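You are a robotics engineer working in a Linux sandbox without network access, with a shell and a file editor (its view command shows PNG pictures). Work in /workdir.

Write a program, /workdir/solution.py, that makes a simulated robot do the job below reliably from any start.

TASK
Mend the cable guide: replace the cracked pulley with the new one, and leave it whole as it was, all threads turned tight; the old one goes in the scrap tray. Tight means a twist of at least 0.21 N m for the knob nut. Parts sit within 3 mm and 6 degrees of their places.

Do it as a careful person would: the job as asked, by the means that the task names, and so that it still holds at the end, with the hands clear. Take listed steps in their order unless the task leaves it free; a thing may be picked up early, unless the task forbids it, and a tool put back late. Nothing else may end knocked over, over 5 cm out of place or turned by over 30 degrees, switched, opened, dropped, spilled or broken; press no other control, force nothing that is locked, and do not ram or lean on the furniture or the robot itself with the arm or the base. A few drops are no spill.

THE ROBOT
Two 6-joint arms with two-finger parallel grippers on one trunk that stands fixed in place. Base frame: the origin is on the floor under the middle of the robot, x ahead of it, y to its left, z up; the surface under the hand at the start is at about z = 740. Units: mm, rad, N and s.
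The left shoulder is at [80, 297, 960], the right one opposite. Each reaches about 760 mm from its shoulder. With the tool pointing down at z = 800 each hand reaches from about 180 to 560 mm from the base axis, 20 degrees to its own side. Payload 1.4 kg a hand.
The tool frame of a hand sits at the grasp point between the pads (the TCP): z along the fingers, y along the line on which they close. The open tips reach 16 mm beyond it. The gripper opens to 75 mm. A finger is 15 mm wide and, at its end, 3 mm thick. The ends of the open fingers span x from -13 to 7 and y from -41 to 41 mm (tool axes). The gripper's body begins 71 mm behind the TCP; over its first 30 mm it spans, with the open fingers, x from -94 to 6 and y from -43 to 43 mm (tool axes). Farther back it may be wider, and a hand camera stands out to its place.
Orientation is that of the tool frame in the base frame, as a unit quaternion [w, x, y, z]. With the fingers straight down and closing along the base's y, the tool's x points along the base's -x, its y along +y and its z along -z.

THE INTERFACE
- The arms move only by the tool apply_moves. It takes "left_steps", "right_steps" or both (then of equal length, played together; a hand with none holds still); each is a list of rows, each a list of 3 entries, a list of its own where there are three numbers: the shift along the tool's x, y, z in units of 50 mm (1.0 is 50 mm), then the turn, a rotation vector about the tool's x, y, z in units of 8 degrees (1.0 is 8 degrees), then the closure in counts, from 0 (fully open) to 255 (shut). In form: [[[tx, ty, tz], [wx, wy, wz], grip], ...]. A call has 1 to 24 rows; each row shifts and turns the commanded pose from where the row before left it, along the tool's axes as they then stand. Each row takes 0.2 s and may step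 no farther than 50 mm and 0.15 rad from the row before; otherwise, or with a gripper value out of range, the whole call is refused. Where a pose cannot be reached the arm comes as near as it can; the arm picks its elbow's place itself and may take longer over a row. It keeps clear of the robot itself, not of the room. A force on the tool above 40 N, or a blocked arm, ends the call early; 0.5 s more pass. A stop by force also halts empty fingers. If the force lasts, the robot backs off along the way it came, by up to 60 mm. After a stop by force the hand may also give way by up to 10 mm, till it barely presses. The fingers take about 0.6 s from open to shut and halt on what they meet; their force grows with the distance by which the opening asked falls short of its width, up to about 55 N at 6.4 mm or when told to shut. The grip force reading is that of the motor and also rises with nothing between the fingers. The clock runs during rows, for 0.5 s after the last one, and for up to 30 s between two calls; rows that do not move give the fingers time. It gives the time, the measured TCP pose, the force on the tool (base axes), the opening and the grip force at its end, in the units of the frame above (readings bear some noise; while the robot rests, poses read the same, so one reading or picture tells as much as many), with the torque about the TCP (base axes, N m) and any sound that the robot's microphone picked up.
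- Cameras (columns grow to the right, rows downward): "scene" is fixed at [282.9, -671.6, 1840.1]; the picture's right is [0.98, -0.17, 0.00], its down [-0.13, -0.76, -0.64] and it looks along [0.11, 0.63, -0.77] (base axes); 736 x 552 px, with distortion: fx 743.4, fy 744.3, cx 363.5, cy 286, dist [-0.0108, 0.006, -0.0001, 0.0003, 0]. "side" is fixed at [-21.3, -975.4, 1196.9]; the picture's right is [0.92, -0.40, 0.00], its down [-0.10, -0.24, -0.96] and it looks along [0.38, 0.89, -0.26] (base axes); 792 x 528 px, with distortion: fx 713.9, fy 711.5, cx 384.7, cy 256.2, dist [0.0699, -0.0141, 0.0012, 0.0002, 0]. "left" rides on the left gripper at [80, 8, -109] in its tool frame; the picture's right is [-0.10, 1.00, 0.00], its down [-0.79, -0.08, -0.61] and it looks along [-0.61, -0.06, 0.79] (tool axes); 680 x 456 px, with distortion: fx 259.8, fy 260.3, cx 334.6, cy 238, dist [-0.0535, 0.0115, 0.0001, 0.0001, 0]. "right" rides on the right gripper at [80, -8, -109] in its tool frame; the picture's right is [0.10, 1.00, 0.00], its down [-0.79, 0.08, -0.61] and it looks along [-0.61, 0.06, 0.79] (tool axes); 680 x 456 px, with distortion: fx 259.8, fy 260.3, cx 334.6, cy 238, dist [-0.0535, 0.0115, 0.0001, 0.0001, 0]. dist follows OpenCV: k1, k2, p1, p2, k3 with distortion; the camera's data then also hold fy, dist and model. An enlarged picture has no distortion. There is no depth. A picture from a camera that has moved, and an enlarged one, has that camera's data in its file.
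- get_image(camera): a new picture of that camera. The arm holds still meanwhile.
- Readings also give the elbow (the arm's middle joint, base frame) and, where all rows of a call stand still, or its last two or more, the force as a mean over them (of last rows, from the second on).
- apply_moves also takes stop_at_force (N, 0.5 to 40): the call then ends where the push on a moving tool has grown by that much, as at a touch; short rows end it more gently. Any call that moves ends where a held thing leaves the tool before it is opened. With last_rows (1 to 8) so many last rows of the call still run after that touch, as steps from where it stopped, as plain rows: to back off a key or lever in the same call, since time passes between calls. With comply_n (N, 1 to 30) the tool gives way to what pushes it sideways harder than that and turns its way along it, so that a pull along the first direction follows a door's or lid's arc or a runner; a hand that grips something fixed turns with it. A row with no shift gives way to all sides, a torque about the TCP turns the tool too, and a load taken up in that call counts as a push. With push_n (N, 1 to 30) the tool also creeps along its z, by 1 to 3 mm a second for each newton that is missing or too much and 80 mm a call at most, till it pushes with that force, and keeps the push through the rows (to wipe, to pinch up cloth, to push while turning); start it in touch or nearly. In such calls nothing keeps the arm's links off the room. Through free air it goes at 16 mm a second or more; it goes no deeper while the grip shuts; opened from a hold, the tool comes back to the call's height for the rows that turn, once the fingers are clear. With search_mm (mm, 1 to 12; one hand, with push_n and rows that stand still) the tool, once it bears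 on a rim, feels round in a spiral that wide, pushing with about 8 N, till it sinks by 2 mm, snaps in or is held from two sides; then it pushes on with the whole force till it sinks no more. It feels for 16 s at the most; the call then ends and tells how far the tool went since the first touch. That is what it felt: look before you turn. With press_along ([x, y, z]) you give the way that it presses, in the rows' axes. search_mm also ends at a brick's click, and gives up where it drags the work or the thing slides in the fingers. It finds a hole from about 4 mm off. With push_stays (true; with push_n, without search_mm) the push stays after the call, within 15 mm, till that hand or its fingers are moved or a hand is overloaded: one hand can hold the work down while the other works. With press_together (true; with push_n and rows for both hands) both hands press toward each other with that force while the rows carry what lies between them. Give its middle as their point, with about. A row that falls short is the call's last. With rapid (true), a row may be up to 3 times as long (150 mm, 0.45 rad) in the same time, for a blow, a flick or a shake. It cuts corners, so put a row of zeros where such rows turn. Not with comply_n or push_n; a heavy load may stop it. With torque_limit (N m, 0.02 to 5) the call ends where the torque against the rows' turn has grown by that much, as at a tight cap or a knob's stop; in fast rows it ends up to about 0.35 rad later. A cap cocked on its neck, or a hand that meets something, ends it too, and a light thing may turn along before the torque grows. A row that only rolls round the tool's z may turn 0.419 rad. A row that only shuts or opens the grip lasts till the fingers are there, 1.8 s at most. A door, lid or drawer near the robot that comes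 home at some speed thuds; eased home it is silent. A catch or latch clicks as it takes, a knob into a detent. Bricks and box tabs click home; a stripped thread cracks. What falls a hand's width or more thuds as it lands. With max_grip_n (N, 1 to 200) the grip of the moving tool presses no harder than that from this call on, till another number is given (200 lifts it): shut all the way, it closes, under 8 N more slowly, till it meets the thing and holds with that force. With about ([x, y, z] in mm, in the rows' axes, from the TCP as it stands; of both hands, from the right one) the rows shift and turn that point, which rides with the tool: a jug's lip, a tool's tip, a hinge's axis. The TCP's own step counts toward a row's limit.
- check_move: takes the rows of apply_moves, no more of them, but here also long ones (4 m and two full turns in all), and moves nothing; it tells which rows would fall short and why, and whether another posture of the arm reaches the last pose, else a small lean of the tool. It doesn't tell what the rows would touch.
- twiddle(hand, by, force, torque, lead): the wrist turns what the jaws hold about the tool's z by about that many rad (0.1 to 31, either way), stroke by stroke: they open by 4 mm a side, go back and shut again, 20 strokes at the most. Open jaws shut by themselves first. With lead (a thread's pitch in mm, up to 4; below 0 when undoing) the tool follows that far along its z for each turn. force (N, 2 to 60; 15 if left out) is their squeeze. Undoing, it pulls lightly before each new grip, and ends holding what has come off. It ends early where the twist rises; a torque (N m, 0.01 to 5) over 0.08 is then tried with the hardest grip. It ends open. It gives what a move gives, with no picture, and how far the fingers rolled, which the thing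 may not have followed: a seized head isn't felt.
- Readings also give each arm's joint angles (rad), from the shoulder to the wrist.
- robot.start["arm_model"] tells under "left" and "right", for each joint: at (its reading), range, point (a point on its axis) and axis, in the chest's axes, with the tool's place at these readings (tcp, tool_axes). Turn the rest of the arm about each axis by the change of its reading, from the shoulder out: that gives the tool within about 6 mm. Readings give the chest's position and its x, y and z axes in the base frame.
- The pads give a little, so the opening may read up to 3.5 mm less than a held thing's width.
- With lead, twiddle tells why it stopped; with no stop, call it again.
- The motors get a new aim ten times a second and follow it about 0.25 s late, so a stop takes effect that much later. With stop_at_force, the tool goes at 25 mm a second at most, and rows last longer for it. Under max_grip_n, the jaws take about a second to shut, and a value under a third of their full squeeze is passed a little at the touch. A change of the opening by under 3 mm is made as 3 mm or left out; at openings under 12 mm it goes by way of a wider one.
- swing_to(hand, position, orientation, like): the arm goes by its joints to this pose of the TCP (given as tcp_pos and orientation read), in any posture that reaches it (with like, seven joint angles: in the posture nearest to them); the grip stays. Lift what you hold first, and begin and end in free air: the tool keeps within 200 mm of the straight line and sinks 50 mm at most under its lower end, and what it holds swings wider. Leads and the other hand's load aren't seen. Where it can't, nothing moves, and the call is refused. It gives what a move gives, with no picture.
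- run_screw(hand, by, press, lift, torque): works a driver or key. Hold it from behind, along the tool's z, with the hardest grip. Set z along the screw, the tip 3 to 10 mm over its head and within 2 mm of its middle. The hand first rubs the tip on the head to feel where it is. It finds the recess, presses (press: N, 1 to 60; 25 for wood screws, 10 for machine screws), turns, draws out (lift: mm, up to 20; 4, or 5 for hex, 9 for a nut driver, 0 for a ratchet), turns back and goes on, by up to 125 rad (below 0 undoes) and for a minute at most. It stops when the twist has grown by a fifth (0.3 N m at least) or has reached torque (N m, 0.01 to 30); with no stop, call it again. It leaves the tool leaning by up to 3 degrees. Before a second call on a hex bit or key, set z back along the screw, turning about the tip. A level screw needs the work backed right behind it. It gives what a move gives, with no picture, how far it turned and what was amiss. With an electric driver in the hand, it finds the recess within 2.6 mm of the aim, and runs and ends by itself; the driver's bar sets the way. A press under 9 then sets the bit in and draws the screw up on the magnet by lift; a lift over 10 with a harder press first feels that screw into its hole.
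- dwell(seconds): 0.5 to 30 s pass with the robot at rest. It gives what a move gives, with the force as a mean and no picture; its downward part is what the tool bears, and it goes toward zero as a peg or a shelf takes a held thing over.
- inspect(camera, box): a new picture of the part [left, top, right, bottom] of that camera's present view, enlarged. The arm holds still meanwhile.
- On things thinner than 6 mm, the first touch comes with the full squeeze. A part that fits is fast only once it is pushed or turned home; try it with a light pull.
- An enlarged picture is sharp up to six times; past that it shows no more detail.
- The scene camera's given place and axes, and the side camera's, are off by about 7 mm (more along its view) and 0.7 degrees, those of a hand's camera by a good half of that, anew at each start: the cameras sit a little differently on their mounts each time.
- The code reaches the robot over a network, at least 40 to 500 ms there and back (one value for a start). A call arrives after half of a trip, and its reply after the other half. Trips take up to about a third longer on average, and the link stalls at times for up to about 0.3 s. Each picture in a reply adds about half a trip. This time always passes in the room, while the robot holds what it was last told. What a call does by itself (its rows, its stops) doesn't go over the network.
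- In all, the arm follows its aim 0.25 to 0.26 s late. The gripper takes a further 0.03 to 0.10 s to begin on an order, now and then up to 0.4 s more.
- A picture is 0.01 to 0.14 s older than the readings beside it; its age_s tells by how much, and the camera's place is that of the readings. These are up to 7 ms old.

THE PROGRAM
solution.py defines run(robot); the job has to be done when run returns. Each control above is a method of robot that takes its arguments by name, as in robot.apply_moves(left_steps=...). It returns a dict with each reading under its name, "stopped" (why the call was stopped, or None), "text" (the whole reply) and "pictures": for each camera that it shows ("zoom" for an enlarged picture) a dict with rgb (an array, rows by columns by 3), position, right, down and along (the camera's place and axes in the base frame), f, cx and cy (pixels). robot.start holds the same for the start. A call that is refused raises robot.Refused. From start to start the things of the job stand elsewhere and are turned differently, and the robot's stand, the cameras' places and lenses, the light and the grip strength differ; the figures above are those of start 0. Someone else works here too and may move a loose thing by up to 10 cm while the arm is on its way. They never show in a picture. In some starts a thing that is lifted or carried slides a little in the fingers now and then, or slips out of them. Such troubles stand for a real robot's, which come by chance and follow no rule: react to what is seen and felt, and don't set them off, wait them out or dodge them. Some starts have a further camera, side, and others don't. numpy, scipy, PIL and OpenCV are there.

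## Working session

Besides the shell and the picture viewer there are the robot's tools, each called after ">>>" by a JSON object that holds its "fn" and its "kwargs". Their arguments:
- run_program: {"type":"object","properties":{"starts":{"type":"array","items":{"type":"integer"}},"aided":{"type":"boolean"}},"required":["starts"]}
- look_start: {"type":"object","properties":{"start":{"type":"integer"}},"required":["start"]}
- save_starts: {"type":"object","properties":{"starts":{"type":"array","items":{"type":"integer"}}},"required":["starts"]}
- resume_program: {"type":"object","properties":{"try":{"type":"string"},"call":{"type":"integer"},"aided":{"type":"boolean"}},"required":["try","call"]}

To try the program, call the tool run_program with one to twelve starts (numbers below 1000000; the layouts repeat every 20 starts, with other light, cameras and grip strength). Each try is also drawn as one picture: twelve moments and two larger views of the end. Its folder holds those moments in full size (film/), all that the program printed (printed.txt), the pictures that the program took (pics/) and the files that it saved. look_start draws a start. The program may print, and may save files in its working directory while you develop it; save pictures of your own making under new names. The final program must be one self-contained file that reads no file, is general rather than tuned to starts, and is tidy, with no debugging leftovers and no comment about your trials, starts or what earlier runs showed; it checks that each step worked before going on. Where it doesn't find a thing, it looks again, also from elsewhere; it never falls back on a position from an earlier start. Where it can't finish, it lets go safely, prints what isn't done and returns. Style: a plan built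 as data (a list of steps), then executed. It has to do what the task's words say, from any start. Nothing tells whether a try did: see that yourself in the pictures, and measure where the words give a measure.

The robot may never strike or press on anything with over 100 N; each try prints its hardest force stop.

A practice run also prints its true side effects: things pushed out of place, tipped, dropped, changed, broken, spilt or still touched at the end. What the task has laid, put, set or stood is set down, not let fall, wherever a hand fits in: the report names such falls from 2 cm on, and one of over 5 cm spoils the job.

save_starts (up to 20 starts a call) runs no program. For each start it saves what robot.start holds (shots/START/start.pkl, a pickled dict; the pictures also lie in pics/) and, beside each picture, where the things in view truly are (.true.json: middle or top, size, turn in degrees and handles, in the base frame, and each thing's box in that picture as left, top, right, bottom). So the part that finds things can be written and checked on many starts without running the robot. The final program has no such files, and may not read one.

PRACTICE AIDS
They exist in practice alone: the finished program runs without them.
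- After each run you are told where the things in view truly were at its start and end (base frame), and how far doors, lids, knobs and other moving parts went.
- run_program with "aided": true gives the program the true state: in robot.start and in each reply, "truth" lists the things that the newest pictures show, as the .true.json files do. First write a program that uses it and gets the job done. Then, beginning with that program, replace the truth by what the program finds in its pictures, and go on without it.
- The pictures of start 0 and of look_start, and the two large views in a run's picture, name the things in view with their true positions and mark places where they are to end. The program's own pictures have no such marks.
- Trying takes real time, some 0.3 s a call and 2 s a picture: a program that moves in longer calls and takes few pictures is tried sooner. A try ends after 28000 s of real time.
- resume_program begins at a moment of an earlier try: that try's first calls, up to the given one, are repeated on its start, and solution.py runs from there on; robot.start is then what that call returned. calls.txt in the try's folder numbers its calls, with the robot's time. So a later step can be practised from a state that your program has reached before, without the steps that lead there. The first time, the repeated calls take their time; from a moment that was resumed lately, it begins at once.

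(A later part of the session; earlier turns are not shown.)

```bash
cd /workdir && cat dev/arm.py
```

```text
from shapes import *  # DEV

# ---------------------------------------------------------------- the arms

class Trouble(Exception):
    """A step cannot go on."""


class Stopped(Trouble):
    """A move has ended before its goal."""


def gap_between(T, target):
    return np.r_[target[:3, 3] - T[:3, 3], rotvec(target[:3, :3] @ T[:3, :3].T)]


def between(a, b, share):
    step = gap_between(a, b) * share
    return pose(a[:3, 3] + step[:3], rot(step[3:]) @ a[:3, :3])


class Chain:
    """An arm's kinematics, from the robot's own model of it."""

    MOVING = [0, 1, 3, 4, 5, 6]

    def __init__(self, start, side):
        model = start["arm_model"][side]
        chest = np.array(start["chest position"])
        self.rest, self.limits, points, axes = (
            np.array(model[key], float)[self.MOVING] for key in ("at", "range", "point", "axis"))
        self.points = points + chest
        self.axes = axes / np.linalg.norm(axes, axis=1)[:, None]
        self.tool = pose(model["tcp"] + chest, nearest_rotation(np.array(model["tool_axes"]).T))

    def forward(self, q):
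        """The tool's pose and the Jacobian."""
        R, t = np.eye(3), np.zeros(3)
        axes, points = np.zeros((6, 3)), np.zeros((6, 3))
        for j in range(6):
            axes[j], points[j] = R @ self.axes[j], R @ self.points[j] + t
            R = R @ rot(self.axes[j] * (q[j] - self.rest[j]))
            t = points[j] - R @ self.points[j]
        T = pose(t, R) @ self.tool
        return T, np.r_[np.cross(axes, T[:3, 3] - points).T, axes.T]

    def inverse(self, target, seed=None):
        """Joint angles for a pose, or None."""
        q = np.array(self.rest if seed is None else seed, float)
        weights = np.array([1, 1, 1, 200, 200, 200.0])
        for _ in range(30):
            T, J = self.forward(q)
            miss = gap_between(T, target) * weights
            if norm(miss) < 0.01:
                return q
            J = J * weights[:, None]
            step = np.linalg.solve(J.T @ J + np.eye(6) * min(200, 4 * norm(miss)), J.T @ miss)
            q = np.clip(q + step * min(1, 0.5 / np.abs(step).max()), *self.limits.T)
        return None

    def adjust(self, change, pivot):
        """Takes in a change of the joints' zeros, of the base's pose (about a pivot) and of the tool's."""
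        turn = rot(change[9:12])
        base = pose(pivot + change[6:9] - turn @ pivot, turn)
        self.rest = self.rest - change[:6]
        self.points, self.axes = apply(base, self.points), self.axes @ turn.T
        self.tool = base @ self.tool @ pose(change[12:15], rot(change[15:]))


class Arm:
    """One arm. Its joints stick, so each is aimed past its goal by a lag that is learnt on the way.

    Poses are true ones: they come from a model of the arm that a Kalman filter keeps fitted to
    what the hand's camera sees.
    """

    ROW_S = 0.2
    TRAIL_S = np.array([0.05, 0.05, 0.05, 0.2, 0.25, 0.25])
    PLAY = np.array([2.8, 1.3, 1.0, 1.8, 1.6, 0.0]) / 1000
    DOUBT = np.repeat([0.03, 0.03, 12.0, 0.03, 4.0, 0.02], 3)
    SLACK = np.array([1.5, 0.8, 0.6, 0.9, 0.9, 0.6]) / 1000  # the doubt that a joint's move adds
    DRIFT = np.repeat([0.35, 0.0012, 0.05, 0.0002], 3)  # the doubt that 30 mm of travel add
    SIGHT = np.repeat([0.12, 0.0012], 3)
    BENT = 0.5  # the elbow's least angle: it is straight at 0.24

    def __init__(self, robot, side):
        self.robot, self.side = robot, side
        self.nominal, self.model = Chain(robot.start, side), Chain(robot.start, side)
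        self.doubt = np.diag(self.DOUBT ** 2)
        self.lag_middle = np.array([0, 0, -0.010, 0.003, 0, 0])
        self.lag_half = np.array([0.011, 0.027, 0.014, 0.018, 0.016, 0.012])
        self.closure = 0
        self.q = self.nominal.rest.copy()
        self.take(robot.start)
        self.aim, self.seen_at = self.q.copy(), self.q.copy()
        self.camera = View(robot.start["pictures"][side])
        self.nominal_mount = inv(self.nominal.forward(self.motors)[0]) @ self.camera.pose
        self.mount = self.nominal_mount
        self.wood = None  # the board's colour, as this camera shows it
        self.load = None
        self.calibrated = False
        self.resting = False

    def take(self, reply):
        side = self.side
        w, x, y, z = reply[side + "_orientation"]
        read = pose(reply[side + "_tcp_pos"], Rotation.from_quat([x, y, z, w]).as_matrix())
        self.take_pose(read, 0.0007, np.array(reply[side + "_joint angles"])[Chain.MOVING])
        self.read = np.array(reply[side + "_joint angles"])[Chain.MOVING]  # DBG
        self.gap = reply[side + "_finger_gap"]
        self.force = np.array(reply[side + "_ft_force"])
        self.torque = np.array(reply[side + "_wrist_torque"])
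        self.reply = reply  # DBG

    def take_pose(self, read, blur, angles):
        """Finds the motors' angles from the tool's pose as read, with its blur (rad), and the angles as read."""
        T, J = self.nominal.forward(angles)
        weights = 1 / np.repeat([0.08, blur], 3)
        J = J * weights[:, None]
        self.motors = angles + np.linalg.solve(J.T @ J + np.eye(6) / 0.0007 ** 2, J.T @ (gap_between(T, read) * weights))
        self.q = np.clip(self.q, self.motors - self.PLAY, self.motors + self.PLAY)

    @property
    def pose(self):
        return self.model.forward(self.q)[0]

    @property
    def eye(self):
        return self.pose @ self.mount

    @property
    def emptied(self):
        """Whether the fingers have lost their load."""
        return self.load is not None and self.gap < self.load.kind.width - 6

    def bearing(self, place):
        """The direction from the arm's foot to a place."""
        return math.atan2(*(place - self.nominal.points[0])[1::-1])

    def distance(self, place):
        return norm((place - self.nominal.points[0])[:2])

    def correct(self, landmark, fit):
        """Fits the model to a landmark whose pose is known and has been measured in a picture."""
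        T, J = self.model.forward(self.q)
        one, none = np.eye(3), np.zeros((3, 3))
        tool, axes = T[:3, :3], landmark[:3, :3]
        lever = np.cross(one, T[:3, 3] - landmark[:3, 3]).T
        H = np.block([[J[:3], one, lever, tool, none], [J[3:], none, one, none, tool]])
        carry = np.block([[axes, lever @ axes], [none, axes]])
        noise = 6 * carry @ fit.covariance @ carry.T + np.diag(self.SIGHT ** 2)
        moved, self.seen_at = np.abs(self.q - self.seen_at), self.q.copy()
        travel = np.clip(moved @ (400, 400, 400, 250, 200, 60) / 30, 0.15, 3)
        self.doubt += np.diag(np.r_[self.SLACK ** 2 * np.clip(moved / 0.002, 0.1, 1), self.DRIFT ** 2 * travel])
        gain = self.doubt @ H.T @ np.linalg.inv(H @ self.doubt @ H.T + noise)
        miss = gap_between(T, landmark @ inv(fit.pose) @ inv(self.mount))
        self.model.adjust(gain @ miss, landmark[:3, 3])
        self.doubt -= gain @ H @ self.doubt
        note('  look %.2f %d' % fit[1:3], miss[:3].round(1), (miss[3:] / DEG).round(1), np.sqrt(np.diag(noise))[:3].round(1))  # DBG

    def room(self, target, gap):
        """How far a pose keeps the joints from their limits (rad) and the hand from the body (in 100 mm)."""
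        q = self.model.inverse(target)
        if q is None:
            return -1.0
        low, high = self.model.limits.T
        body = BODY.distance(apply(self.nominal.forward(q)[0], hand_hull(gap))).min()
        return float(min((q - low).min(), (high - q).min(), q[2] - self.BENT, body / 100))

    def joints_for(self, target, seed):
        q = self.model.inverse(target, seed)
        if q is None or q[2] < self.BENT - 0.05:
            raise Trouble(f"the {self.side} arm cannot reach {np.round(target[:3, 3])}")
        return q

    def play(self, aims, closures=None, **options):
        """Sends joint aims as rows."""
        closures = [self.closure] * len(aims) if closures is None else closures
        longest = 3 if options.get("rapid") else 1
        low, high = self.nominal.limits.T
        last, rows = self.nominal.forward(self.aim)[0], []
        for aim, closure in zip(aims, closures):
            aim = np.clip(aim, low + 0.005, high - 0.005)
            origin, target = last, self.nominal.forward(aim)[0]
            step = gap_between(origin, target)
            pieces = int(max(norm(step[:3]) / 48, norm(step[3:]) / 0.145) / longest) + 1
            for piece in range(1, pieces + 1):
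                here = between(origin, target, piece / pieces)
                row = inv(last) @ here
                rows.append([(row[:3, 3] / 50).round(6).tolist(),
                             (rotvec(row[:3, :3]) / (8 * DEG)).round(6).tolist(), int(closure)])
                last = here
        for first in range(0, len(rows), 24):
            chunk = rows[first:first + 24]
            reply = self.robot.apply_moves(**{self.side + "_steps": chunk}, **options)
            self.take(reply)
            self.closure = chunk[-1][2]
            if reply["stopped"] or "out of reach" in reply["text"]:
                self.aim = self.motors.copy()
                raise Stopped(reply["stopped"] or f"the way is out of the {self.side} arm's reach")
        self.aim = aim

    def renew_aim(self):
        """Gives the arm its aim afresh, in free air: after a stop, rows start from a pose not known exactly."""
        aim = self.q + self.lag_middle
        T = self.nominal.forward(aim)[0]
        x, y, z, w = Rotation.from_matrix(T[:3, :3]).as_quat().tolist()
        with suppress(self.robot.Refused):
            self.take(self.robot.swing_to(hand=self.side, position=T[:3, 3].tolist(), orientation=[w, x, y, z],
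                                          like=np.insert(aim, 2, 0).tolist()))
            self.aim = aim

    def aims_along(self, path):
        """Aims that take the joints along a path of joint angles, and the way each last moves."""
        steps = np.diff(np.r_[[self.q], path], axis=0)
        ahead = np.r_[steps[1:], np.zeros((1, 6))]
        moving = np.ptp(np.r_[[self.q], path], axis=0) > 0.0012
        ways = np.sign(steps + 0.5 * ahead) * moving
        aims = path + self.lag_middle + ways * self.lag_half + self.TRAIL_S * (steps + ahead) / 2 / self.ROW_S
        ready = self.q + self.lag_middle + 0.8 * ways[0] * self.lag_half
        rest = path[-1] + self.lag_middle + ways[-1] * self.lag_half
        return [ready, *aims, rest, rest], ways[-1]

    def follow(self, path, learn=True, **options):
        """Takes the joints along a path; in free air it learns from where they come to rest."""
        for piece in np.array_split(np.array(path), (len(path) - 1) // 20 + 1):
            before = self.q.copy()
            aims, ways = self.aims_along(piece)
            self.play(aims, **options)
            if self.emptied:
                raise Stopped(f"the {self.load.name} has slipped out of the fingers")
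            if norm(gap_between(self.pose, self.model.forward(piece[-1])[0])[:3]) > 30:
                self.aim = self.motors.copy()
                raise Stopped(f"the {self.side} arm has fallen short of its goal")
            self.q = before
            for motors in piece + self.motors - piece[-1]:
                self.q = np.clip(self.q, motors - self.PLAY, motors + self.PLAY)
            if learn:
                short = piece[-1] - self.q
                stuck = np.abs(self.q - before) < 0.001
                short = np.where(stuck, ways * np.maximum(ways * short, 0.003), short) * np.abs(ways)
                self.lag_middle = np.clip(self.lag_middle + 0.55 * short, -0.04, 0.04)
                self.lag_half = np.clip(self.lag_half + 0.25 * ways * np.clip(short, -0.01, 0.01), 0.005, 0.045)

    def glide(self, *targets, speed=120.0, spin=0.6, **options):
        """Moves the tool along straight lines, at a speed (mm/s) and a rate of turn (rad/s)."""
        here, q, path = self.pose, self.q, []
        for target in targets:
            step = gap_between(here, target)
            if path and norm(step) < 1e-3:
                continue
            count = int(max(norm(step[:3]) / speed, norm(step[3:]) / spin) / self.ROW_S) + 1
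            for k in range(1, count + 1):
                q = self.joints_for(between(here, target, k / count), q)
                path.append(q)
            here = target
        self.follow(path, **options)

    def sweep(self, start, end, stride=1000.0, roll=0.8):
        """Poses from one to another that roll the wrist the way round that its joint allows."""
        headings = []
        for T in (start, end):
            bearing = self.bearing(T[:3, 3])
            headings.append(bearing + wrap(heading_of(T) - bearing))
        ends = [pose(T[:3, 3], rot(-UP * heading) @ T[:3, :3]) for T, heading in zip((start, end), headings)]
        poses = []
        count = int(max(norm(end[:2, 3] - start[:2, 3]) / stride, abs(headings[1] - headings[0]) / roll)) + 1
        for share in np.arange(1, count + 1) / count:
            T = between(*ends, share)
            poses.append(pose(T[:3, 3], rot(UP * np.interp(share, (0, 1), headings)) @ T[:3, :3]))
        return poses

    def settle(self, target, across, height, angle, tries=3):
        """Creeps on until the tool is in place, by the finest joints that can do it."""
        weights = 1 / np.array([across, across, height, angle, angle, angle])
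        for _ in range(tries):
            T, J = self.model.forward(self.q)
            miss, J = gap_between(T, target) * weights, J * weights[:, None]
            if max(norm(miss[:2]), abs(miss[2]), norm(miss[3:])) < 1:
                return
            for joints in ([3, 4, 5], [0, 3, 4, 5], [0, 2, 3, 4, 5], [0, 1, 2, 3, 4, 5]):
                step = np.zeros(6)
                step[joints] = np.linalg.lstsq(J[:, joints], miss, rcond=None)[0]
                left = miss - J @ step
                if max(2 * norm(left[:2]), abs(left[2]), norm(left[3:])) < 0.8:
                    break
            self.follow([self.q + step])

    def landing(self, grasp, place):
        """How the load would miss a place if the shoulder alone took it down, and the Jacobian of that."""
        T, J = self.model.forward(self.q)
        J[:3] += np.cross(J[3:].T, T[:3, :3] @ grasp[:3, 3]).T
        arc = J[:, 1] / J[2, 1]
        miss = gap_between(T @ grasp, place)
        return miss - arc * miss[2], J - np.outer(arc, J[2])

    def steer(self, grasp, place, angle, tries=4):
        """Turns the wrist, the finest part of the arm, until a dip would land the load at a place."""
        for _ in range(tries):
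            miss, J = self.landing(grasp, place)
            if norm(miss[:2]) < 0.45 and abs(miss[5]) < angle:
                return
            self.follow([self.q + np.r_[0, 0, 0, np.linalg.solve(J[[0, 1, 5], 3:], miss[[0, 1, 5]])]])

    def dip(self, depth, **options):
        """Lowers the tool by the shoulder alone: with the other joints stuck, its path is known exactly."""
        turn = -depth / self.model.forward(self.q)[1][2, 1]
        count = int(abs(depth) / 2) + 1
        self.follow([self.q + np.eye(6)[1] * turn * k / count for k in range(1, count + 1)], **options)

    def grip(self, gap, **options):
        """Opens or shuts the fingers, with the joints left free to give either way."""
        closure = round(255 * (1 - gap / 75))
        self.play([self.q + self.lag_middle] * 3, [self.closure, closure, closure], **options)

    def picture(self, points=None, margin=12):
        """A picture from the hand's camera, enlarged round some points if they are given."""
        if points is None:
            view = View(self.robot.get_image(camera=self.side)["pictures"][self.side])
        else:
            box = self.camera.box_round(apply(inv(self.eye), points), margin)
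            view = View(self.robot.inspect(camera=self.side, box=box)["pictures"]["zoom"])
        self.take_pose(view.pose @ inv(self.nominal_mount), 0.002, self.motors)
        return view
```

```bash
cd /workdir && cat dev/cell.py
```

```text
from arm import *  # DEV

# ---------------------------------------------------------------- what is known of the bench

LEAN = 11 * DEG  # puts the wrist right over the fingertips, so that the hand can turn on the spot
LEANS = (LEAN, *np.array([20, 0, 32, -12, 44, -25]) * DEG)  # for cramped places, the handiest first
TIPPINGS = np.array([(44, -42), (44, -32), (32, -44)]) * DEG  # the leans between which a nut is tipped over
TRAVEL_Z = BOARD_Z + 105  # the tool's height on its way from place to place
CLEARANCE = 13.0  # between what is carried and what it passes
EASY_REACH = 490.0  # from an arm's foot: farther out it is nearly stretched, and moves coarsely
CLOSE_X = 260.0  # nearer to the robot than this, its own body is in the hand's way


def hand_over(height, yaw, lean=LEAN):
    """The tool's pose with its pads on the z axis and its fingertips at a height."""
    axes = downward(yaw, lean)
    pads = axes @ (0, 0, 11)
    lowest = min((axes @ (x, 0, 16))[2] for x in (7, -4))
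    return pose((-pads[0], -pads[1], height - lowest), axes)


def pinch(place, lean):
    """The tool's pose with its pads at an upright place."""
    return place @ pose(axes=downward(0, lean)) @ pose((0, 0, -11))


def raised(T, height):
    return shifted(T, UP * height)


def aloft(T):
    return raised(T, max(0.0, TRAVEL_Z - T[2, 3]))


def apart(a, b):
    """The level distance between two poses."""
    return norm(a[:2, 3] - b[:2, 3])


def box_corners(half_x, half_y, low, high):
    return np.array([(x, y, z) for x in (-half_x, half_x) for y in (-half_y, half_y) for z in (low, high)], float)


def on_plane(points):
    return np.c_[points, np.zeros(len(points))]


class Part:
    """A part of the guide, with its seat and its spot, on either side, for putting it by (the guide's axes)."""

    def __init__(self, name, kind, seat, spot, colour, seated=True):
        self.name, self.kind, self.seat, self.spot = name, kind, pose(seat), np.array(spot, float)
        self.colour = colour  # brightness and blueness, as logarithms of their ratios to the wood's
        self.postures = NUT_POSTURES if kind is NUT else [(kind, LYING)]
        self.seated = seated  # on its peg
        self.lost = False
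        self.pose = None  # in the base frame, while it rests somewhere
        self.grasp = None  # in the tool's axes, while it is held

    @property
    def size(self):
        return float(np.linalg.norm(self.kind.outline[0], axis=1).max())

    def yaws(self, step=6 * DEG):
        period = self.kind.period
        return np.arange(0, period, step) - period / 2 if period else [0.0]

    def likeness(self, view, top, wood):
        """How well (0 to 1) the colour of a top face at this pose suits the part."""
        points, normals = self.kind.outline
        red, green, blue = np.log((view.colour_at(apply(top, on_plane(points - 3 * normals))) + 5) / (wood + 5))
        self.seen_colour = (round(float(green), 2), round(float(blue - red), 2))  # DBG
        brightness, blueness = self.colour
        return float(np.exp(-0.5 * (((green - brightness) / 0.7) ** 2 + ((blue - red - blueness) / 0.22) ** 2)))


class Bench:
    """Where things are, how the cameras find them, and how a hand can get at them."""

    def __init__(self, robot):
        self.robot = robot
        self.arms = [Arm(robot, "left"), Arm(robot, "right")]
        self.guide = None
        self.tray = None
        self.parts = {part.name: part for part in (
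            Part("left nut", NUT, (0, STUD_Y, 46), (10, 138), (-0.7, 0.4)),
            Part("right nut", NUT, (0, -STUD_Y, 46), (10, 138), (-0.7, 0.4)),
            Part("cover bar", BAR, (0, 0, 38), (-100, 0), (0.3, 0.4)),
            Part("collar", COLLAR, (0, 0, 28), (-50, 135), (0.0, -0.5)),
            Part("cracked pulley", PULLEY, (0, 0, 10), (-110, 135), (-0.2, 0.0)),
            Part("new pulley", PULLEY, (0, 0, 10), (-110, 135), (0.3, 0.35), seated=False))}

    def set_guide(self, place):
        place = flat(place[0, 3], place[1, 3], BOARD_Z, yaw_of(place))
        for part in self.parts.values():
            if part.seated:
                part.pose = place @ (part.seat if part.pose is None else inv(self.guide) @ part.pose)
        self.guide = place

    def things(self, skip=None):
        """The frame and the resting parts, each as a shape and its pose."""
        return [(FRAME, self.guide)] + [(part.kind.shape, part.pose) for part in self.parts.values()
                                        if part is not skip and part.pose is not None]

    def covers(self, arm, eye, skip=None):
        """All that may hide something from a hand's camera, in the camera's axes."""
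        tool = inv(arm.mount)
        held = [] if arm.load in (None, skip) else [(arm.load.kind.shape, tool @ arm.load.grasp)]
        return [(shape, inv(eye) @ place) for shape, place in self.things(skip)] + held + [(Fingers(arm.gap), tool)]

    # ------------------------------------------------------------ seeing

    @staticmethod
    def sight_guide(views):
        """Where some pictures show the guide's green plate, the likeliest place first."""
        middle = flat(420, 0, BOARD_Z)
        places = [place for view in views for place in find_outline(
            view, inv(view.pose) @ raised(middle, 8), PLATE, 300, np.arange(-24, 25, 6) * DEG, GREEN, count=2)]
        note('  guide', [np.round(place, 2) for place in sorted(places, reverse=True)[:3]])  # DBG
        return [middle @ flat(x, y, 0, yaw) for score, x, y, yaw in sorted(places, reverse=True) if score > 0.3]

    def sight_tray(self, arm, place, radius):
        """Looks for the scrap tray's red rim round a place; tells whether it is there."""
        view = arm.picture(apply(place, box_corners(radius + 60, radius + 60, 0, 30)))
        rim = flat(*place[:2, 3], BOARD_Z + 30, yaw_of(place))
        covers = self.covers(arm, arm.eye)
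        places = find_outline(view, inv(arm.eye) @ rim, TRAY_RIM, radius, np.arange(-90, 90, 6) * DEG, RED, covers, 1)
        note('  tray', np.round(places, 2))  # DBG
        if not places or places[0][0] < 0.45:
            return False
        _, x, y, yaw = places[0]
        self.tray = rim @ flat(x, y, -30, yaw)
        record('tray', view, TRAY, Fit(inv(arm.eye) @ self.tray, places[0][0], 0, None), covers)  # DBG
        return True

    def sight(self, arm, part, place, radius):
        """Where round a place the camera sees something like a loose part, the likeliest first."""
        kind, found = part.kind, []
        view = arm.picture(apply(place, box_corners(radius + part.size, radius + part.size, 0, 20)))
        eye, top = arm.eye, flat(*place[:2, 3], BOARD_Z + kind.height - 2, yaw_of(place))
        covers = [(shape, T) for shape, T in self.covers(arm, eye, part) if shape is not FRAME]
        for score, x, y, yaw in find_outline(view, inv(eye) @ top, kind.outline, radius, part.yaws(), ANY, covers, 10):
            face = top @ flat(x, y, 0, yaw)
            if FIXTURES.distance(apply(inv(self.guide), face[None, :3, 3]), 10)[0] > 0:  # not on the leaflet
                found.append((score * part.likeness(view, inv(eye) @ face, arm.wood), raised(face, 2 - kind.height)))
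        places = []
        for score, place in sorted(found, key=lambda entry: -entry[0]):
            if score > 0.15 and all(apart(place, other) > 15 for other in places):
                places.append(place)
        note('  sight', part.name, [(round(s, 2), p[:2, 3].round()) for s, p in sorted(found, key=lambda entry: -entry[0])[:4]])  # DBG
        return places[:2]

    def find_mount(self, arm):
        """Finds how the camera really sits on the hand, from the fingers in its picture."""
        view = arm.picture(apply(arm.pose, [(7, y, z) for y in (-55, 55) for z in (16, -40)]), 4)
        starts = np.random.default_rng(0).normal(size=(12, 3)) * 2.5
        fit = max((best_fit(view, Fingers(arm.gap), inv(arm.nominal_mount) @ pose(start), [4, 4, 4, .007, .007, .007])
                   for start in starts), key=merit)
        record('fingers', view, Fingers(arm.gap), fit, [])  # DBG
        note('  fingers %.2f %d' % fit[1:3], gap_between(arm.nominal_mount, inv(fit.pose)))  # DBG
        if fit.score < 0.55:
            raise Trouble(f"the {arm.side} camera does not show its fingers clearly")
        arm.mount = inv(fit.pose)

    def see_frame(self, arm, radius=0.0):
        """The frame's fit in a new picture, searched for within a radius if need be; or None."""
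        eye = arm.eye
        if len(visible_edges(arm.camera, FRAME, inv(eye) @ self.guide, self.covers(arm, eye)[1:])[0]) < 110:
            return None
        view = arm.picture(apply(self.guide, box_corners(50 + radius, 92 + radius, 0, 40)), 8)
        guess = inv(arm.eye) @ self.guide

        def fit_at(T, spread):
            return best_fit(view, FRAME, T, spread, self.covers(arm, self.guide @ inv(T))[1:], tries=18, middle=20)

        fits = [fit_at(guess, [4, 4, 4, .02, .02, .02])]
        if radius or fits[0].score < 0.68:
            yaws = np.arange(-10, 11, 2) * DEG if radius else [0.0]
            places = find_outline(view, guess @ pose(UP * 8), PLATE, radius + 15, yaws, GREEN,
                                  self.covers(arm, arm.eye)[-1:], count=2)
            fits += [fit_at(guess @ flat(x, y, 0, yaw), [10, 10, 10, .06, .06, .06]) for _, x, y, yaw in places]
        fit = max(fits, key=merit)
        record('frame', view, FRAME, fit, self.covers(arm, self.guide @ inv(fit.pose))[1:])  # DBG
        if fit.score < 0.55 or fit.count < 100:
            note('  no frame %.2f %d' % fit[1:3])  # DBG
            return None
        if arm.wood is None:
            arm.wood = view.colour_at(apply(fit.pose, on_plane(box_outline(75, 115, 30, 8)[0])))
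        return fit

    def look(self, arm):
        """Puts the arm's model right by the frame; tells whether the frame could be seen."""
        fit = self.see_frame(arm) or self.see_frame(arm, 25)
        if fit:
            arm.correct(self.guide, fit)
        return fit is not None

    def locate(self, arm, part, radius=14.0, postures=None):
        """Looks for a loose part near its last place, as it lay or in some postures; tells whether it is there."""
        reach = part.size + radius
        view = arm.picture(apply(part.pose, box_corners(reach, reach, 0, part.kind.height)), 4)
        eye = arm.eye
        covers = self.covers(arm, eye, part)
        found = []
        for kind, changes in postures or [(part.kind, [pose()])]:
            tops = [inv(eye) @ part.pose @ change @ pose(UP * kind.height) for change in changes]
            places = [(score, top @ flat(x, y, -kind.height, yaw)) for top in tops for score, x, y, yaw in
                      find_outline(view, top, kind.outline, radius, part.yaws(), others=covers)]
            guesses = [guess for _, guess in sorted(places, key=lambda entry: -entry[0])[:8]]
            if guesses:
                fit = preferred(*([best_fit(view, kind.shape, guess, [8, 8, *play, 0.3 if kind.period else 0.01],
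                                            covers, tries=10, middle=kind.height) for guess in guesses]
                                  for play in ((1.5, .01, .01), (10, .25, .25))))
                likeness = part.likeness(view, fit.pose @ pose(UP * kind.height), arm.wood)
                record(part.name, view, kind.shape, fit, covers)  # DBG
                note('  locate', part.name, '%.2f %d' % fit[1:3], (eye @ fit.pose)[:3, 3].round(1), 'tilt %.1f' % (tilt_of(eye @ fit.pose) / DEG), 'like %.2f' % likeness, part.seen_colour, 'OVER' * (kind is OVERTURNED))  # DBG
                if fit.score >= 0.52 and fit.count >= 40 and likeness >= 0.05:
                    found.append((fit, kind))
        if found:
            fit, part.kind = max(found, key=lambda entry: merit(entry[0]))
            part.pose = eye @ fit.pose
        return bool(found)

    def gauge(self, arm, part, heights):
        """Finds a part on its peg, at one of some heights over its seat; gives that height, or None."""
        kind, seat = part.kind, self.guide @ part.seat
        halves = np.abs(kind.outline[0]).max(0) + 2
        view = arm.picture(apply(seat, box_corners(*halves, min(heights), max(heights) + kind.height)), 4)
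        eye = arm.eye
        covers = self.covers(arm, eye, part)
        yaws = part.yaws(18 * DEG) if kind is NUT else [0.0]
        spread = [0.5, 0.5, 3, .02, .02, 0.3 if kind is NUT else 0.01]
        fit = max((best_fit(view, kind.shape, inv(eye) @ seat @ flat(0, 0, height, yaw), spread, covers, tries=3,
                            middle=kind.height) for height in heights for yaw in yaws), key=merit)
        found = inv(seat) @ eye @ fit.pose
        record(part.name, view, kind.shape, fit, covers)  # DBG
        note('  gauge', part.name, '%.2f %d' % fit[1:3], found[:3, 3].round(1), 'tilt %.1f yaw %.0f' % (tilt_of(found) / DEG, yaw_of(found) / DEG))  # DBG
        if fit.score < 0.45 or fit.count < 25 or norm(found[:2, 3]) > 2.5:
            return None
        part.pose = seat @ flat(0, 0, found[2, 3], yaw_of(found))
        return found[2, 3]

    def see_load(self, arm):
        """Measures how the held part sits between the fingers; tells whether it could."""
        part, kind = arm.load, arm.load.kind
        halves = np.abs(kind.outline[0]).max(0) + 5
        view = arm.picture(apply(arm.pose @ part.grasp, box_corners(*halves, -4, kind.height + 2)), 4)
        covers = self.covers(arm, arm.eye, part)[-1:]
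        yaws, twist = (part.yaws(18 * DEG), 0.3) if kind.outline is STAR else ([0.0], 0.02)
        guesses = [inv(arm.mount) @ part.grasp @ flat(0, 0, 0, yaw) for yaw in yaws]
        fit = preferred(*([best_fit(view, kind.shape, guess, [*play, twist], covers, tries=10,
                                    middle=kind.height) for guess in guesses]
                          for play in ((1.5, 1.5, 0.8, .015, .015), (5, 5, 4, .15, .15))))
        record('held ' + part.name, view, kind.shape, fit, covers)  # DBG
        change = gap_between(arm.pose @ part.grasp, arm.eye @ fit.pose)  # DBG
        note('  load', part.name, '%.2f %d' % fit[1:3], (arm.mount @ fit.pose)[:3, 3].round(1), change[:3].round(1), (change[3:] / DEG).round(1), arm.gap)  # DBG
        if fit.score < 0.45:
            return False
        part.grasp = arm.mount @ fit.pose
        return True

    # ------------------------------------------------------------ planning

    def obstacles(self, skip, tray=True):
        things = self.things(skip) + [(FIXTURES, self.guide), (BODY, pose())]
        return things + [(TRAY, self.tray)] * (tray and self.tray is not None)

    def headroom(self, arm, hand):
        """How low the tool may be at this place for its load to pass over everything."""
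        part = arm.load
        outline = on_plane(part.kind.outline[0][::2])
        points = np.r_[hand_hull(arm.gap), apply(part.grasp, np.r_[outline, outline * 0.55, outline[:1] * 0])]
        points = apply(hand, points)
        drops = np.arange(hand[2, 3] - TRAVEL_Z, points[:, 2].min() - BOARD_Z - CLEARANCE, 4.0)
        tried = (points[None] - drops[:, None, None] * UP).reshape(-1, 3)
        room = np.min([shape.distance(apply(inv(place), tried)) for shape, place in self.obstacles(part)], axis=0)
        clear = np.cumprod(room.reshape(len(drops), len(points)).min(1) > CLEARANCE).sum()
        height = TRAVEL_Z - 4.0 * max(clear - 1, 0)
        while height < TRAVEL_Z and -1 < arm.room(raised(hand, height - hand[2, 3]), arm.gap) < 0.03:
            height += 4
        return height

    def choose(self, arm, hands, part, tray=True, spare=False, shut=False):
        """Of some tool poses, the one that the arm reaches with most room for the hand, or None."""
        gap = 0 if shut else part.kind.width + 18
        hull = hand_hull(gap)
        obstacles = [(shape, inv(place)) for shape, place in self.obstacles(part, tray)]
        now, ranked = arm.pose, []
        for hand in hands:
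            roll = abs(wrap(heading_of(hand) - arm.bearing(hand[:3, 3])))
            if roll > 2.05 - 0.05 * spare:
                continue
            room = np.min([shape.distance(apply(back @ hand, hull)) for shape, back in obstacles], axis=0)
            way = gap_between(now, hand)
            change = 25 * norm(way[3:]) if norm(way[:2]) < 20 else 0
            if room.min() > 1.5 * spare - 1:
                cramp = (np.maximum(9 - room, 0) ** 2).sum() / 4
                ranked.append((4 * roll + change + cramp + 60 * abs(hand[2, 1]), hand))
        for _, hand in sorted(ranked, key=lambda pair: pair[0]):
            if arm.room(hand, gap) > 0.05 + 0.08 * spare and arm.room(aloft(hand), gap) > 0.02 + 0.06 * spare:
                return hand
        return None

    def grasp_for(self, arm, part, place=None, spare=False):
        """A pose in which the arm can take the part (with room to spare, if asked), or None."""
        place = part.pose if place is None else place
        yaws = (90, -90) if part.kind is BAR else range(0, 360, 10)
        tip = part.kind.tip + (2.5 if place[2, 3] < BOARD_Z - 4 or tilt_of(place) > 3 * DEG else 0)
        for lean in LEANS:
            hands = [place @ hand_over(tip, yaw * DEG, lean) for yaw in yaws]
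            hand = self.choose(arm, hands, part, not self.in_tray(place), spare)
            if hand is not None:
                return hand
        return None

    def release_for(self, arm, place, spare=False):
        """A pose in which the arm's load stands at a place (the bar the same way round if it can), or None."""
        part = arm.load
        for yaws in ([0], [180]) if part.kind is BAR else [range(0, 360, 10)]:
            hands = [place @ flat(0, 0, 0, yaw * DEG) @ inv(part.grasp) for yaw in yaws]
            hand = self.choose(arm, hands, part, not self.in_tray(place), spare)
            if hand is not None:
                return hand
        return None

    @staticmethod
    def squared(arm, place):
        """The place, turned about its upright as the load now is (the bar: end for end or not at all)."""
        yaw = yaw_of(inv(place) @ arm.pose @ arm.load.grasp)
        return place @ flat(0, 0, 0, math.pi * round(yaw / math.pi) if arm.load.kind is BAR else yaw)

    def in_tray(self, place):
        return self.tray is not None and TRAY.distance(apply(inv(self.tray), place[None, :3, 3]), 0)[0] < 0

    def is_scrapped(self, part):
        return part.pose is not None and self.in_tray(part.pose) and tilt_of(part.pose) < 12 * DEG

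    def elbow_room(self, part, place):
        """How far a part at this place on the board would be from all that stands there."""
        outline = apply(place, on_plane(part.kind.outline[0]))
        return min(shape.distance(apply(inv(at), outline), BOARD_Z + 1 - at[2, 3]).min()
                   for shape, at in self.obstacles(part))

    def free_spots(self, part, arm, taker):
        """Places on the bare board with room for a part, the handiest for both arms first."""
        def cost(cell):
            place = apply(self.guide, (*cell, 0))
            farthest = max(arm.distance(place), taker.distance(place))
            return (norm((cell[0], abs(cell[1])) - part.spot) + 0.3 * norm((place - arm.pose[:3, 3])[:2])
                    + 0.1 * farthest + 3 * max(farthest - EASY_REACH, 0) + 3 * max(CLOSE_X - place[0], 0))

        for cell in sorted(((x, y) for x in range(-130, 71, 10) for y in range(-165, 166, 15)), key=cost):
            if self.elbow_room(part, self.guide @ flat(*cell, 0)) > 22:
                yield self.guide @ flat(*cell, 0)

    def way_out(self, part):
        """The shortest slide that takes a part away from its neighbours, to where a hand gets round it."""
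        start = flat(*part.pose[:2, 3], BOARD_Z, yaw_of(part.pose))
        for length in (30, 45, 65, 90):
            slides = [rot(UP * angle * DEG) @ (length, 0, 0) for angle in range(0, 360, 15)]
            for slide in sorted(slides, key=lambda slide: -self.elbow_room(part, shifted(start, slide))):
                rooms = [min(self.elbow_room(part, shifted(start, slide * share)), 4) for share in np.linspace(0, 1, 9)]
                if np.diff(rooms).min() > -0.5 and rooms[-1] >= 4 and any(
                        self.grasp_for(arm, part, shifted(start, slide), True) is not None for arm in self.arms):
                    return slide
        raise Trouble(f"the {part.name} cannot be drawn into the open")

    def touch_for(self, part, slide):
        """An arm, and a pose in which its shut fingertips lie on a part and can follow a slide."""
        for lean in LEANS:
            for arm in sorted(self.arms, key=lambda arm: arm.distance(part.pose[:3, 3])):
                top = pose(apply(part.pose, UP * part.kind.height))
                hands = [top @ hand_over(0, yaw * DEG, lean) for yaw in range(0, 360, 15)]
                hands = [hand for hand in hands if self.choose(arm, [shifted(hand, slide)], part, shut=True) is not None]
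                hand = self.choose(arm, hands, part, shut=True)
                if hand is not None:
                    return arm, hand
        raise Trouble(f"no hand can touch the {part.name}")

    def tipping_site(self, nut):
        """An arm, a place on the bare board and two leans with which the arm can tip a nut over there."""
        for leans in TIPPINGS:
            for arm in self.arms:
                for spot in self.free_spots(nut, arm, arm):
                    for heading in range(-150, 151, 30):
                        place = spot @ flat(0, 0, 0, heading * DEG)
                        if all(self.choose(arm, [pinch(raised(place, 12), lean)], nut, spare=True) is not None
                               for lean in (*leans, LEAN)):
                            return arm, place, leans
        raise Trouble(f"there is no room to turn the {nut.name} over")

    def nearest_arm(self, place):
        return min(self.arms, key=lambda arm: arm.distance(place[:3, 3]))

    def other(self, arm):
        return self.arms[1 - self.arms.index(arm)]
```

```bash
cd /workdir && sed -n 1,380p dev/job.py
```

```text
from cell import *  # DEV

# ---------------------------------------------------------------- the job

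PITCH = 1.25  # the studs' thread, mm a turn
THREAD = 7.5  # how far a nut runs on it
CARRY_N, TURN_N, SPIN_N, HARDEST_N = 40, 25, 12, 200  # grips
TIGHT_NM = 0.50  # the wrist's reading for a tight nut: up to 0.16 N m of it is the wrist's own friction
ATTEMPTS = 8
PROBES = ((0, 0), (0, 0), (1, 0), (-1, 0), (0, 1), (0, -1), (2, 0), (-2, 0))  # where a peg is felt for (mm)
STATIONS = ((10, 290), (10, -290), (-40, 0), (-90, 150), (-90, -150), (60, 150), (60, -150),
            (-70, 400), (-70, -400), (80, 400), (80, -400))  # the places searched round, in the guide's axes


class Missing(Trouble):
    """A part is not where it was thought to be."""

    def __init__(self, part):
        super().__init__(f"the {part.name} is not where it was")
        self.part = part


class Cramped(Trouble):
    """A hand finds no room round a part."""

    def __init__(self, part):
        super().__init__(f"the hand has no room round the {part.name}")
        self.part = part


class Astray(Trouble):
    """A camera does not find the guide where it should."""


class Job(Bench):
    """The steps that the plan is made of."""

    # ------------------------------------------------------------ moving

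    def unload(self, arm):
        """Takes note that the hand's load now rests below it."""
        part, arm.load = arm.load, None
        place = arm.pose @ part.grasp
        part.pose, part.grasp = flat(*place[:2, 3], BOARD_Z, yaw_of(place)), None
        return part

    def travel(self, arm, target):
        """Goes to a pose: over the top of everything, but no higher than need be with a load."""
        way = gap_between(arm.pose, target)
        if norm(way[:2]) < 12 and norm(way[3:]) < 15 * DEG:
            return arm.glide(target, speed=50)
        if not arm.load:
            start, end = aloft(arm.pose), aloft(target)
            return arm.glide(start, *arm.sweep(start, end), target, speed=130)
        path = [arm.pose, *arm.sweep(arm.pose, target, 15, 0.11)]
        heights = np.array([self.headroom(arm, hand) for hand in path])
        heights[[0, -1]] = np.maximum(heights[[0, -1]], (arm.pose[2, 3], target[2, 3]))
        stages = np.abs(np.subtract.outer(*[np.arange(len(path))] * 2))
        heights = (heights - 14 * np.maximum(stages - 0.5, 0)).max(1)
        note('  carry', (heights - BOARD_Z).round())  # DBG
        arm.glide(*(raised(hand, z - hand[2, 3]) for hand, z in zip(path, heights)), target, speed=105)

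    def rest(self, arm):
        if not arm.resting:
            self.travel(arm, pose((250, 340 if arm.side == "left" else -340, 1000), downward(0, LEAN)))
            arm.resting = True

    def engage(self, arm):
        """Clears the way for an arm and makes sure that it knows where it is."""
        self.rest(self.other(arm))
        arm.resting = False
        if not arm.calibrated:
            self.calibrate(arm)

    def vantage(self, arm, place, height, aside=0.0, lean=LEAN):
        """Takes the hand to where its camera looks down on a place."""
        bearing = arm.bearing(place[:3, 3])
        for back in (20, -15, 45, 70, -50, *range(95, 300, 25)):
            hand = flat(*place[:2, 3], BOARD_Z, bearing + aside) @ pose((-back, 0, 0)) @ hand_over(height, 0, lean)
            if arm.room(hand, 75) > 0.15 and self.is_clear(hand):
                return self.travel(arm, hand)
        raise Trouble(f"the {arm.side} arm cannot look at {np.round(place[:2, 3])}")

    def is_clear(self, hand):
        return self.guide is None or FIXTURES.distance(apply(inv(self.guide) @ hand, hand_hull(75))).min() > 15

    def calibrate(self, arm):
        """Finds the camera's mount, then the guide, and fits the arm's model to it from a few sides."""
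        first = not any(each.calibrated for each in self.arms)
        self.vantage(arm, self.guide, 150)
        if arm.mount is arm.nominal_mount:
            self.find_mount(arm)
        fit = self.see_frame(arm, 45)
        if fit is None:
            raise Astray(f"the {arm.side} camera does not find the guide")
        if first:
            self.set_guide(arm.eye @ fit.pose)
        arm.correct(self.guide, fit)
        for aside in (0.7, -0.7):
            self.vantage(arm, self.guide, 110, aside)
            self.look(arm)
        arm.calibrated = True

    def look_for_sure(self, arm):
        if not self.look(arm):
            raise Astray(f"the {arm.side} camera does not find the guide")

    # ------------------------------------------------------------ searching

    def guide_sightings(self):
        """Places where the guide seems to be: by what was last seen, then as the hands look about."""
        if self.guide is None:
            yield from self.sight_guide([View(picture) for picture in self.robot.start["pictures"].values()])[:2]
        else:
            yield self.guide
        for y in (100, -100, 300, -300):
            place = flat(380, y, BOARD_Z)
            arm = self.nearest_arm(place)
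            self.rest(self.other(arm))
            arm.resting = False
            self.vantage(arm, place, 200, lean=0)
            yield from self.sight_guide([arm.picture()])[:1]

    def peers_at(self, place, height, aside=0.0, lean=LEAN):
        """Takes the nearer hand's camera over a place; tells whether it got there."""
        arm = self.nearest_arm(place)
        self.engage(arm)
        try:
            self.vantage(arm, place, height, aside, lean)
        except Trouble:
            self.back_off()
            return False
        self.look(arm)
        return True

    def lookouts(self, last):
        """Takes a camera over one part of the bench after another, from where a thing last was."""
        places = [self.guide @ pose((x, y, 0)) for x, y in STATIONS]
        if last is not None:
            places = [last] + sorted(places, key=lambda place: apart(place, last))
        for place in places:
            if self.peers_at(place, 160, lean=0):
                yield self.nearest_arm(place), place

    def search_tray(self):
        if not any(self.sight_tray(arm, place, 150) for arm, place in self.lookouts(self.tray)):
            raise Trouble("the scrap tray cannot be found")

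    def search(self, part):
        """Finds a part anywhere: on its peg if it was lost there, or loose on the bench."""
        last, part.pose, part.seated = part.pose, None, False
        if last is not None and apart(last, self.guide @ part.seat) < 15 and self.on_peg(part) is not None:
            return
        for arm, station in self.lookouts(last):
            for place in self.sight(arm, part, station, 150):
                if self.confirm(part, place):
                    return
        part.pose = last
        raise Trouble(f"the {part.name} cannot be found")

    def confirm(self, part, place):
        """Looks closely whether a part is at a place, however it lies."""
        last = part.pose
        for aside in (0.0, 0.8):
            if self.peers_at(place, 85, aside):
                part.pose = place
                if self.locate(self.nearest_arm(place), part, 30, part.postures):
                    return True
                part.pose = last
        return False

    def on_peg(self, part):
        """How high over its seat a part sits on its peg, or None."""
        arm, seat = self.fitter(part), self.guide @ part.seat
        self.engage(arm)
        self.vantage(arm, seat, 85)
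        self.look_for_sure(arm)
        height = self.gauge(arm, part, np.arange(0, part.kind.peg - part.seat[2, 3], 4.0))
        part.seated = height is not None
        return height

    # ------------------------------------------------------------ handling

    @staticmethod
    def needed(hand, part):
        if hand is None:
            raise Cramped(part)
        return hand

    def pick(self, arm, part):
        """Takes a part from where it rests and lifts it clear."""
        kind = part.kind
        self.engage(arm)
        arm.grip(kind.width + 18)
        for height in (50, kind.height + 4):
            self.travel(arm, raised(self.needed(self.grasp_for(arm, part), part), height))
            if part.seated:
                self.look_for_sure(arm)
            else:
                self.look(arm)
                if not self.locate(arm, part):
                    raise Missing(part)
        hand = self.needed(self.grasp_for(arm, part), part)
        arm.glide(raised(hand, kind.height + 2), speed=40)
        arm.glide(hand, speed=20)
        arm.settle(hand, 1.0, 0.8, DEG)
        miss = gap_between(arm.pose, hand)
        note('  at grasp', miss[:3].round(1))  # DBG
        if norm(miss[:2]) > 7 or abs(miss[2]) > kind.height / 2:
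            raise Cramped(part)
        self.clamp(arm, part, CARRY_N)
        self.lift(arm, part)

    @staticmethod
    def clamp(arm, part, force):
        """Shuts the fingers on a part."""
        for _ in range(2):
            arm.grip(0, max_grip_n=force)
            if -5 < arm.gap - part.kind.width < 4:
                return
            note('  clamp', arm.gap)  # DBG
        raise Trouble(f"the fingers do not close on the {part.name}")

    def lift(self, arm, part):
        """Lifts the part that is between the fingers clear of everything."""
        part.grasp = inv(arm.pose) @ part.pose
        part.grasp[1, 3] = 0
        arm.load, part.pose, part.seated = part, None, False
        arm.glide(raised(arm.pose, max(self.headroom(arm, arm.pose) - arm.pose[2, 3], 10)), speed=20, learn=False)
        self.see_load(arm)

    def put(self, arm, place):
        """Sets the load down at a place and draws the hand back."""
        part = arm.load
        self.travel(arm, raised(self.needed(self.release_for(arm, place), part), 18))
        if apart(place, self.guide) < 200:
            self.look(arm)
        self.see_load(arm)
        hand = self.squared(arm, place) @ inv(part.grasp)
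        arm.glide(raised(hand, 7), speed=40)
        arm.glide(raised(hand, -2), speed=15, learn=False)
        note('  set down', gap_between(arm.pose, hand)[:3].round(1))  # DBG
        self.let_go(arm)
        arm.glide(raised(arm.pose, 45), speed=60)
        part.pose[2, 3] = place[2, 3]
        if not self.locate(arm, part):
            raise Missing(part)

    def let_go(self, arm):
        arm.grip(self.unload(arm).kind.width + 16)

    def put_by(self, arm, taker):
        """Sets the load down on the board, where the taker can get it again."""
        part = arm.load
        for place in self.free_spots(part, arm, taker):
            if self.release_for(arm, place, True) is not None and self.grasp_for(taker, part, place, True) is not None:
                return self.put(arm, place)
        raise Trouble(f"there is no room to set the {part.name} down")

    def take(self, arm, part):
        """Gets a part into a hand, by way of the other hand if that has the easier reach."""
        other = self.other(arm)
        if part.pose is not None and self.grasp_for(other, part) is not None:
            far = arm.distance(part.pose[:3, 3]) > max(EASY_REACH + 20, other.distance(part.pose[:3, 3]))
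            if far or self.grasp_for(arm, part, spare=True) is None:
                self.pick(other, part)
        if other.load is part:
            self.put_by(other, arm)
        if arm.load is not part:
            self.pick(arm, part)

    def drag(self, part):
        """Draws a part into the open, with the shut fingertips pressed on its top."""
        slide = self.way_out(part)
        arm, hand = self.touch_for(part, slide)
        note('  drag', slide.round(), arm.side, round(heading_of(hand) / DEG), round(tilt_of(hand) / DEG))  # DBG
        self.engage(arm)
        self.travel(arm, raised(hand, 40))
        self.look(arm)
        arm.grip(0)
        arm.glide(raised(hand, 6), speed=40)
        arm.glide(raised(hand, -5), speed=15, learn=False)
        note('  pressed', gap_between(arm.pose, hand)[:3].round(1), arm.force)  # DBG
        part.pose, part.lost = shifted(part.pose, slide), True
        end = shifted(hand, slide - 5 * UP)
        arm.glide(end, speed=15, learn=False)
        arm.glide(shifted(end, gap_between(arm.pose, end)[:3] * (1, 1, 0)), speed=15, learn=False)
        note('  dragged', gap_between(arm.pose, shifted(hand, slide))[:3].round(1), arm.force)  # DBG
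        arm.glide(raised(arm.pose, 45), speed=40)
        arm.grip(75)
        part.lost = not self.confirm(part, flat(*part.pose[:2, 3], BOARD_Z, yaw_of(part.pose)))

    def held_squarely(self, arm):
        """Whether the load is seen to sit in the fingers as it should for being fitted."""
        part = arm.load
        if not self.see_load(arm):
            return False
        tips = apply(inv(part.grasp), (1.5, 0, 16))
        lean = tilt_of(inv(part.grasp) @ pose(axes=downward()))
        note('  held', tips.round(1), round(lean / DEG, 1))  # DBG
        return norm(tips[:2]) < 6 and -1.5 < tips[2] - part.kind.tip < 4 and lean < 24 * DEG

    def fitter(self, part):
        """The arm that works at a part's seat."""
        return self.nearest_arm(self.guide @ part.seat)

    def line_up(self, arm, top):
        """Hangs the load just over a pose, so that a dip will land it there."""
        part = arm.load
        angle = (0.4 if part.kind is BAR else 3.0) * DEG
        hanging = False
        for _ in range(6):
            if hanging:
                arm.steer(part.grasp, top, angle)
            else:
                arm.glide(raised(top, 4) @ inv(part.grasp), speed=15)
            self.look(arm)
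            miss = arm.landing(part.grasp, top)[0]
            height = self.height_over(arm, top)
            note('  align', miss[:2].round(1), 'h %.1f' % height, (miss[3:] / DEG).round(1))  # DBG
            hanging = 0.8 < height < 9 and norm(miss[3:5]) < 1.8 * DEG
            if hanging and norm(miss[:2]) < 0.6 and abs(miss[5]) < angle:
                return

    @staticmethod
    def height_over(arm, place):
        """How high the load hangs over a pose."""
        return (arm.pose @ arm.load.grasp - place)[2, 3]

    def goes_on(self, arm, top):
        """Dips the load and pushes it straight on; tells whether all of it has passed the top of its peg."""
        part = arm.load
        for depth in (4, 6):
            arm.dip(self.height_over(arm, top) + depth, learn=False)
            note('  dipped', gap_between(arm.pose @ part.grasp, top)[:3].round(1), arm.force)  # DBG
            if self.height_over(arm, top) < -1:
                break
        arm.glide(raised(top, -8) @ inv(part.grasp), speed=10, learn=False)
        self.see_load(arm)
        note('  pushed', gap_between(arm.pose @ part.grasp, top)[:3].round(1), arm.force)  # DBG
        return apply(arm.pose @ part.grasp, on_plane(part.kind.outline[0]))[:, 2].max() < top[2, 3] - 2

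    def push_home(self, arm, seat):
        for depth in (1.5, 5, 9):
            arm.glide(raised(self.squared(arm, seat), -depth) @ inv(arm.load.grasp), speed=12, learn=False)
            note('  down', gap_between(arm.pose @ arm.load.grasp, seat)[:3].round(1), arm.force)  # DBG
            if self.height_over(arm, seat) < 2.5:
                return

    def slide_on(self, arm, bottom):
        """Lowers the load over its peg until it is a height above its seat."""
        part = arm.load
        seat, entry = self.guide @ part.seat, part.kind.peg - part.seat[2, 3]
        hand = self.needed(self.release_for(arm, raised(seat, bottom)), part)
        self.travel(arm, raised(hand, entry - bottom + 12))
        self.look_for_sure(arm)
        for ahead, aside in PROBES:
            if not self.see_load(arm):
                raise Trouble(f"the {part.name} is not seen in the fingers")
            nudge = rot(UP * heading_of(arm.pose)) @ (ahead, aside, 0)
            top = self.squared(arm, shifted(seat, nudge + UP * entry))
            self.line_up(arm, top)
            if self.goes_on(arm, top):
                return self.push_home(arm, raised(seat, bottom))
            arm.glide(raised(arm.pose, 6 - self.height_over(arm, top)), speed=12, learn=False)
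        raise Trouble(f"the {part.name} does not go onto its peg")

    # ------------------------------------------------------------ nuts

    def stroke_ends(self, arm, nut):
        """The headings between which the hand can turn a nut and lift it off, the lower first."""
        bearing = arm.bearing((self.guide @ nut.seat)[:3, 3])
        ends = [bearing, bearing]
        for end, way in enumerate((-1, 1)):
            for heading in bearing + way * np.arange(10, 101, 10) * DEG:
                hand = self.over_nut(nut, THREAD, heading)
                if arm.room(hand, 50) < 0.12 or arm.room(aloft(hand), 50) < 0.02:
                    break
                ends[end] = heading
        if ends[1] - ends[0] < 35 * DEG:
```

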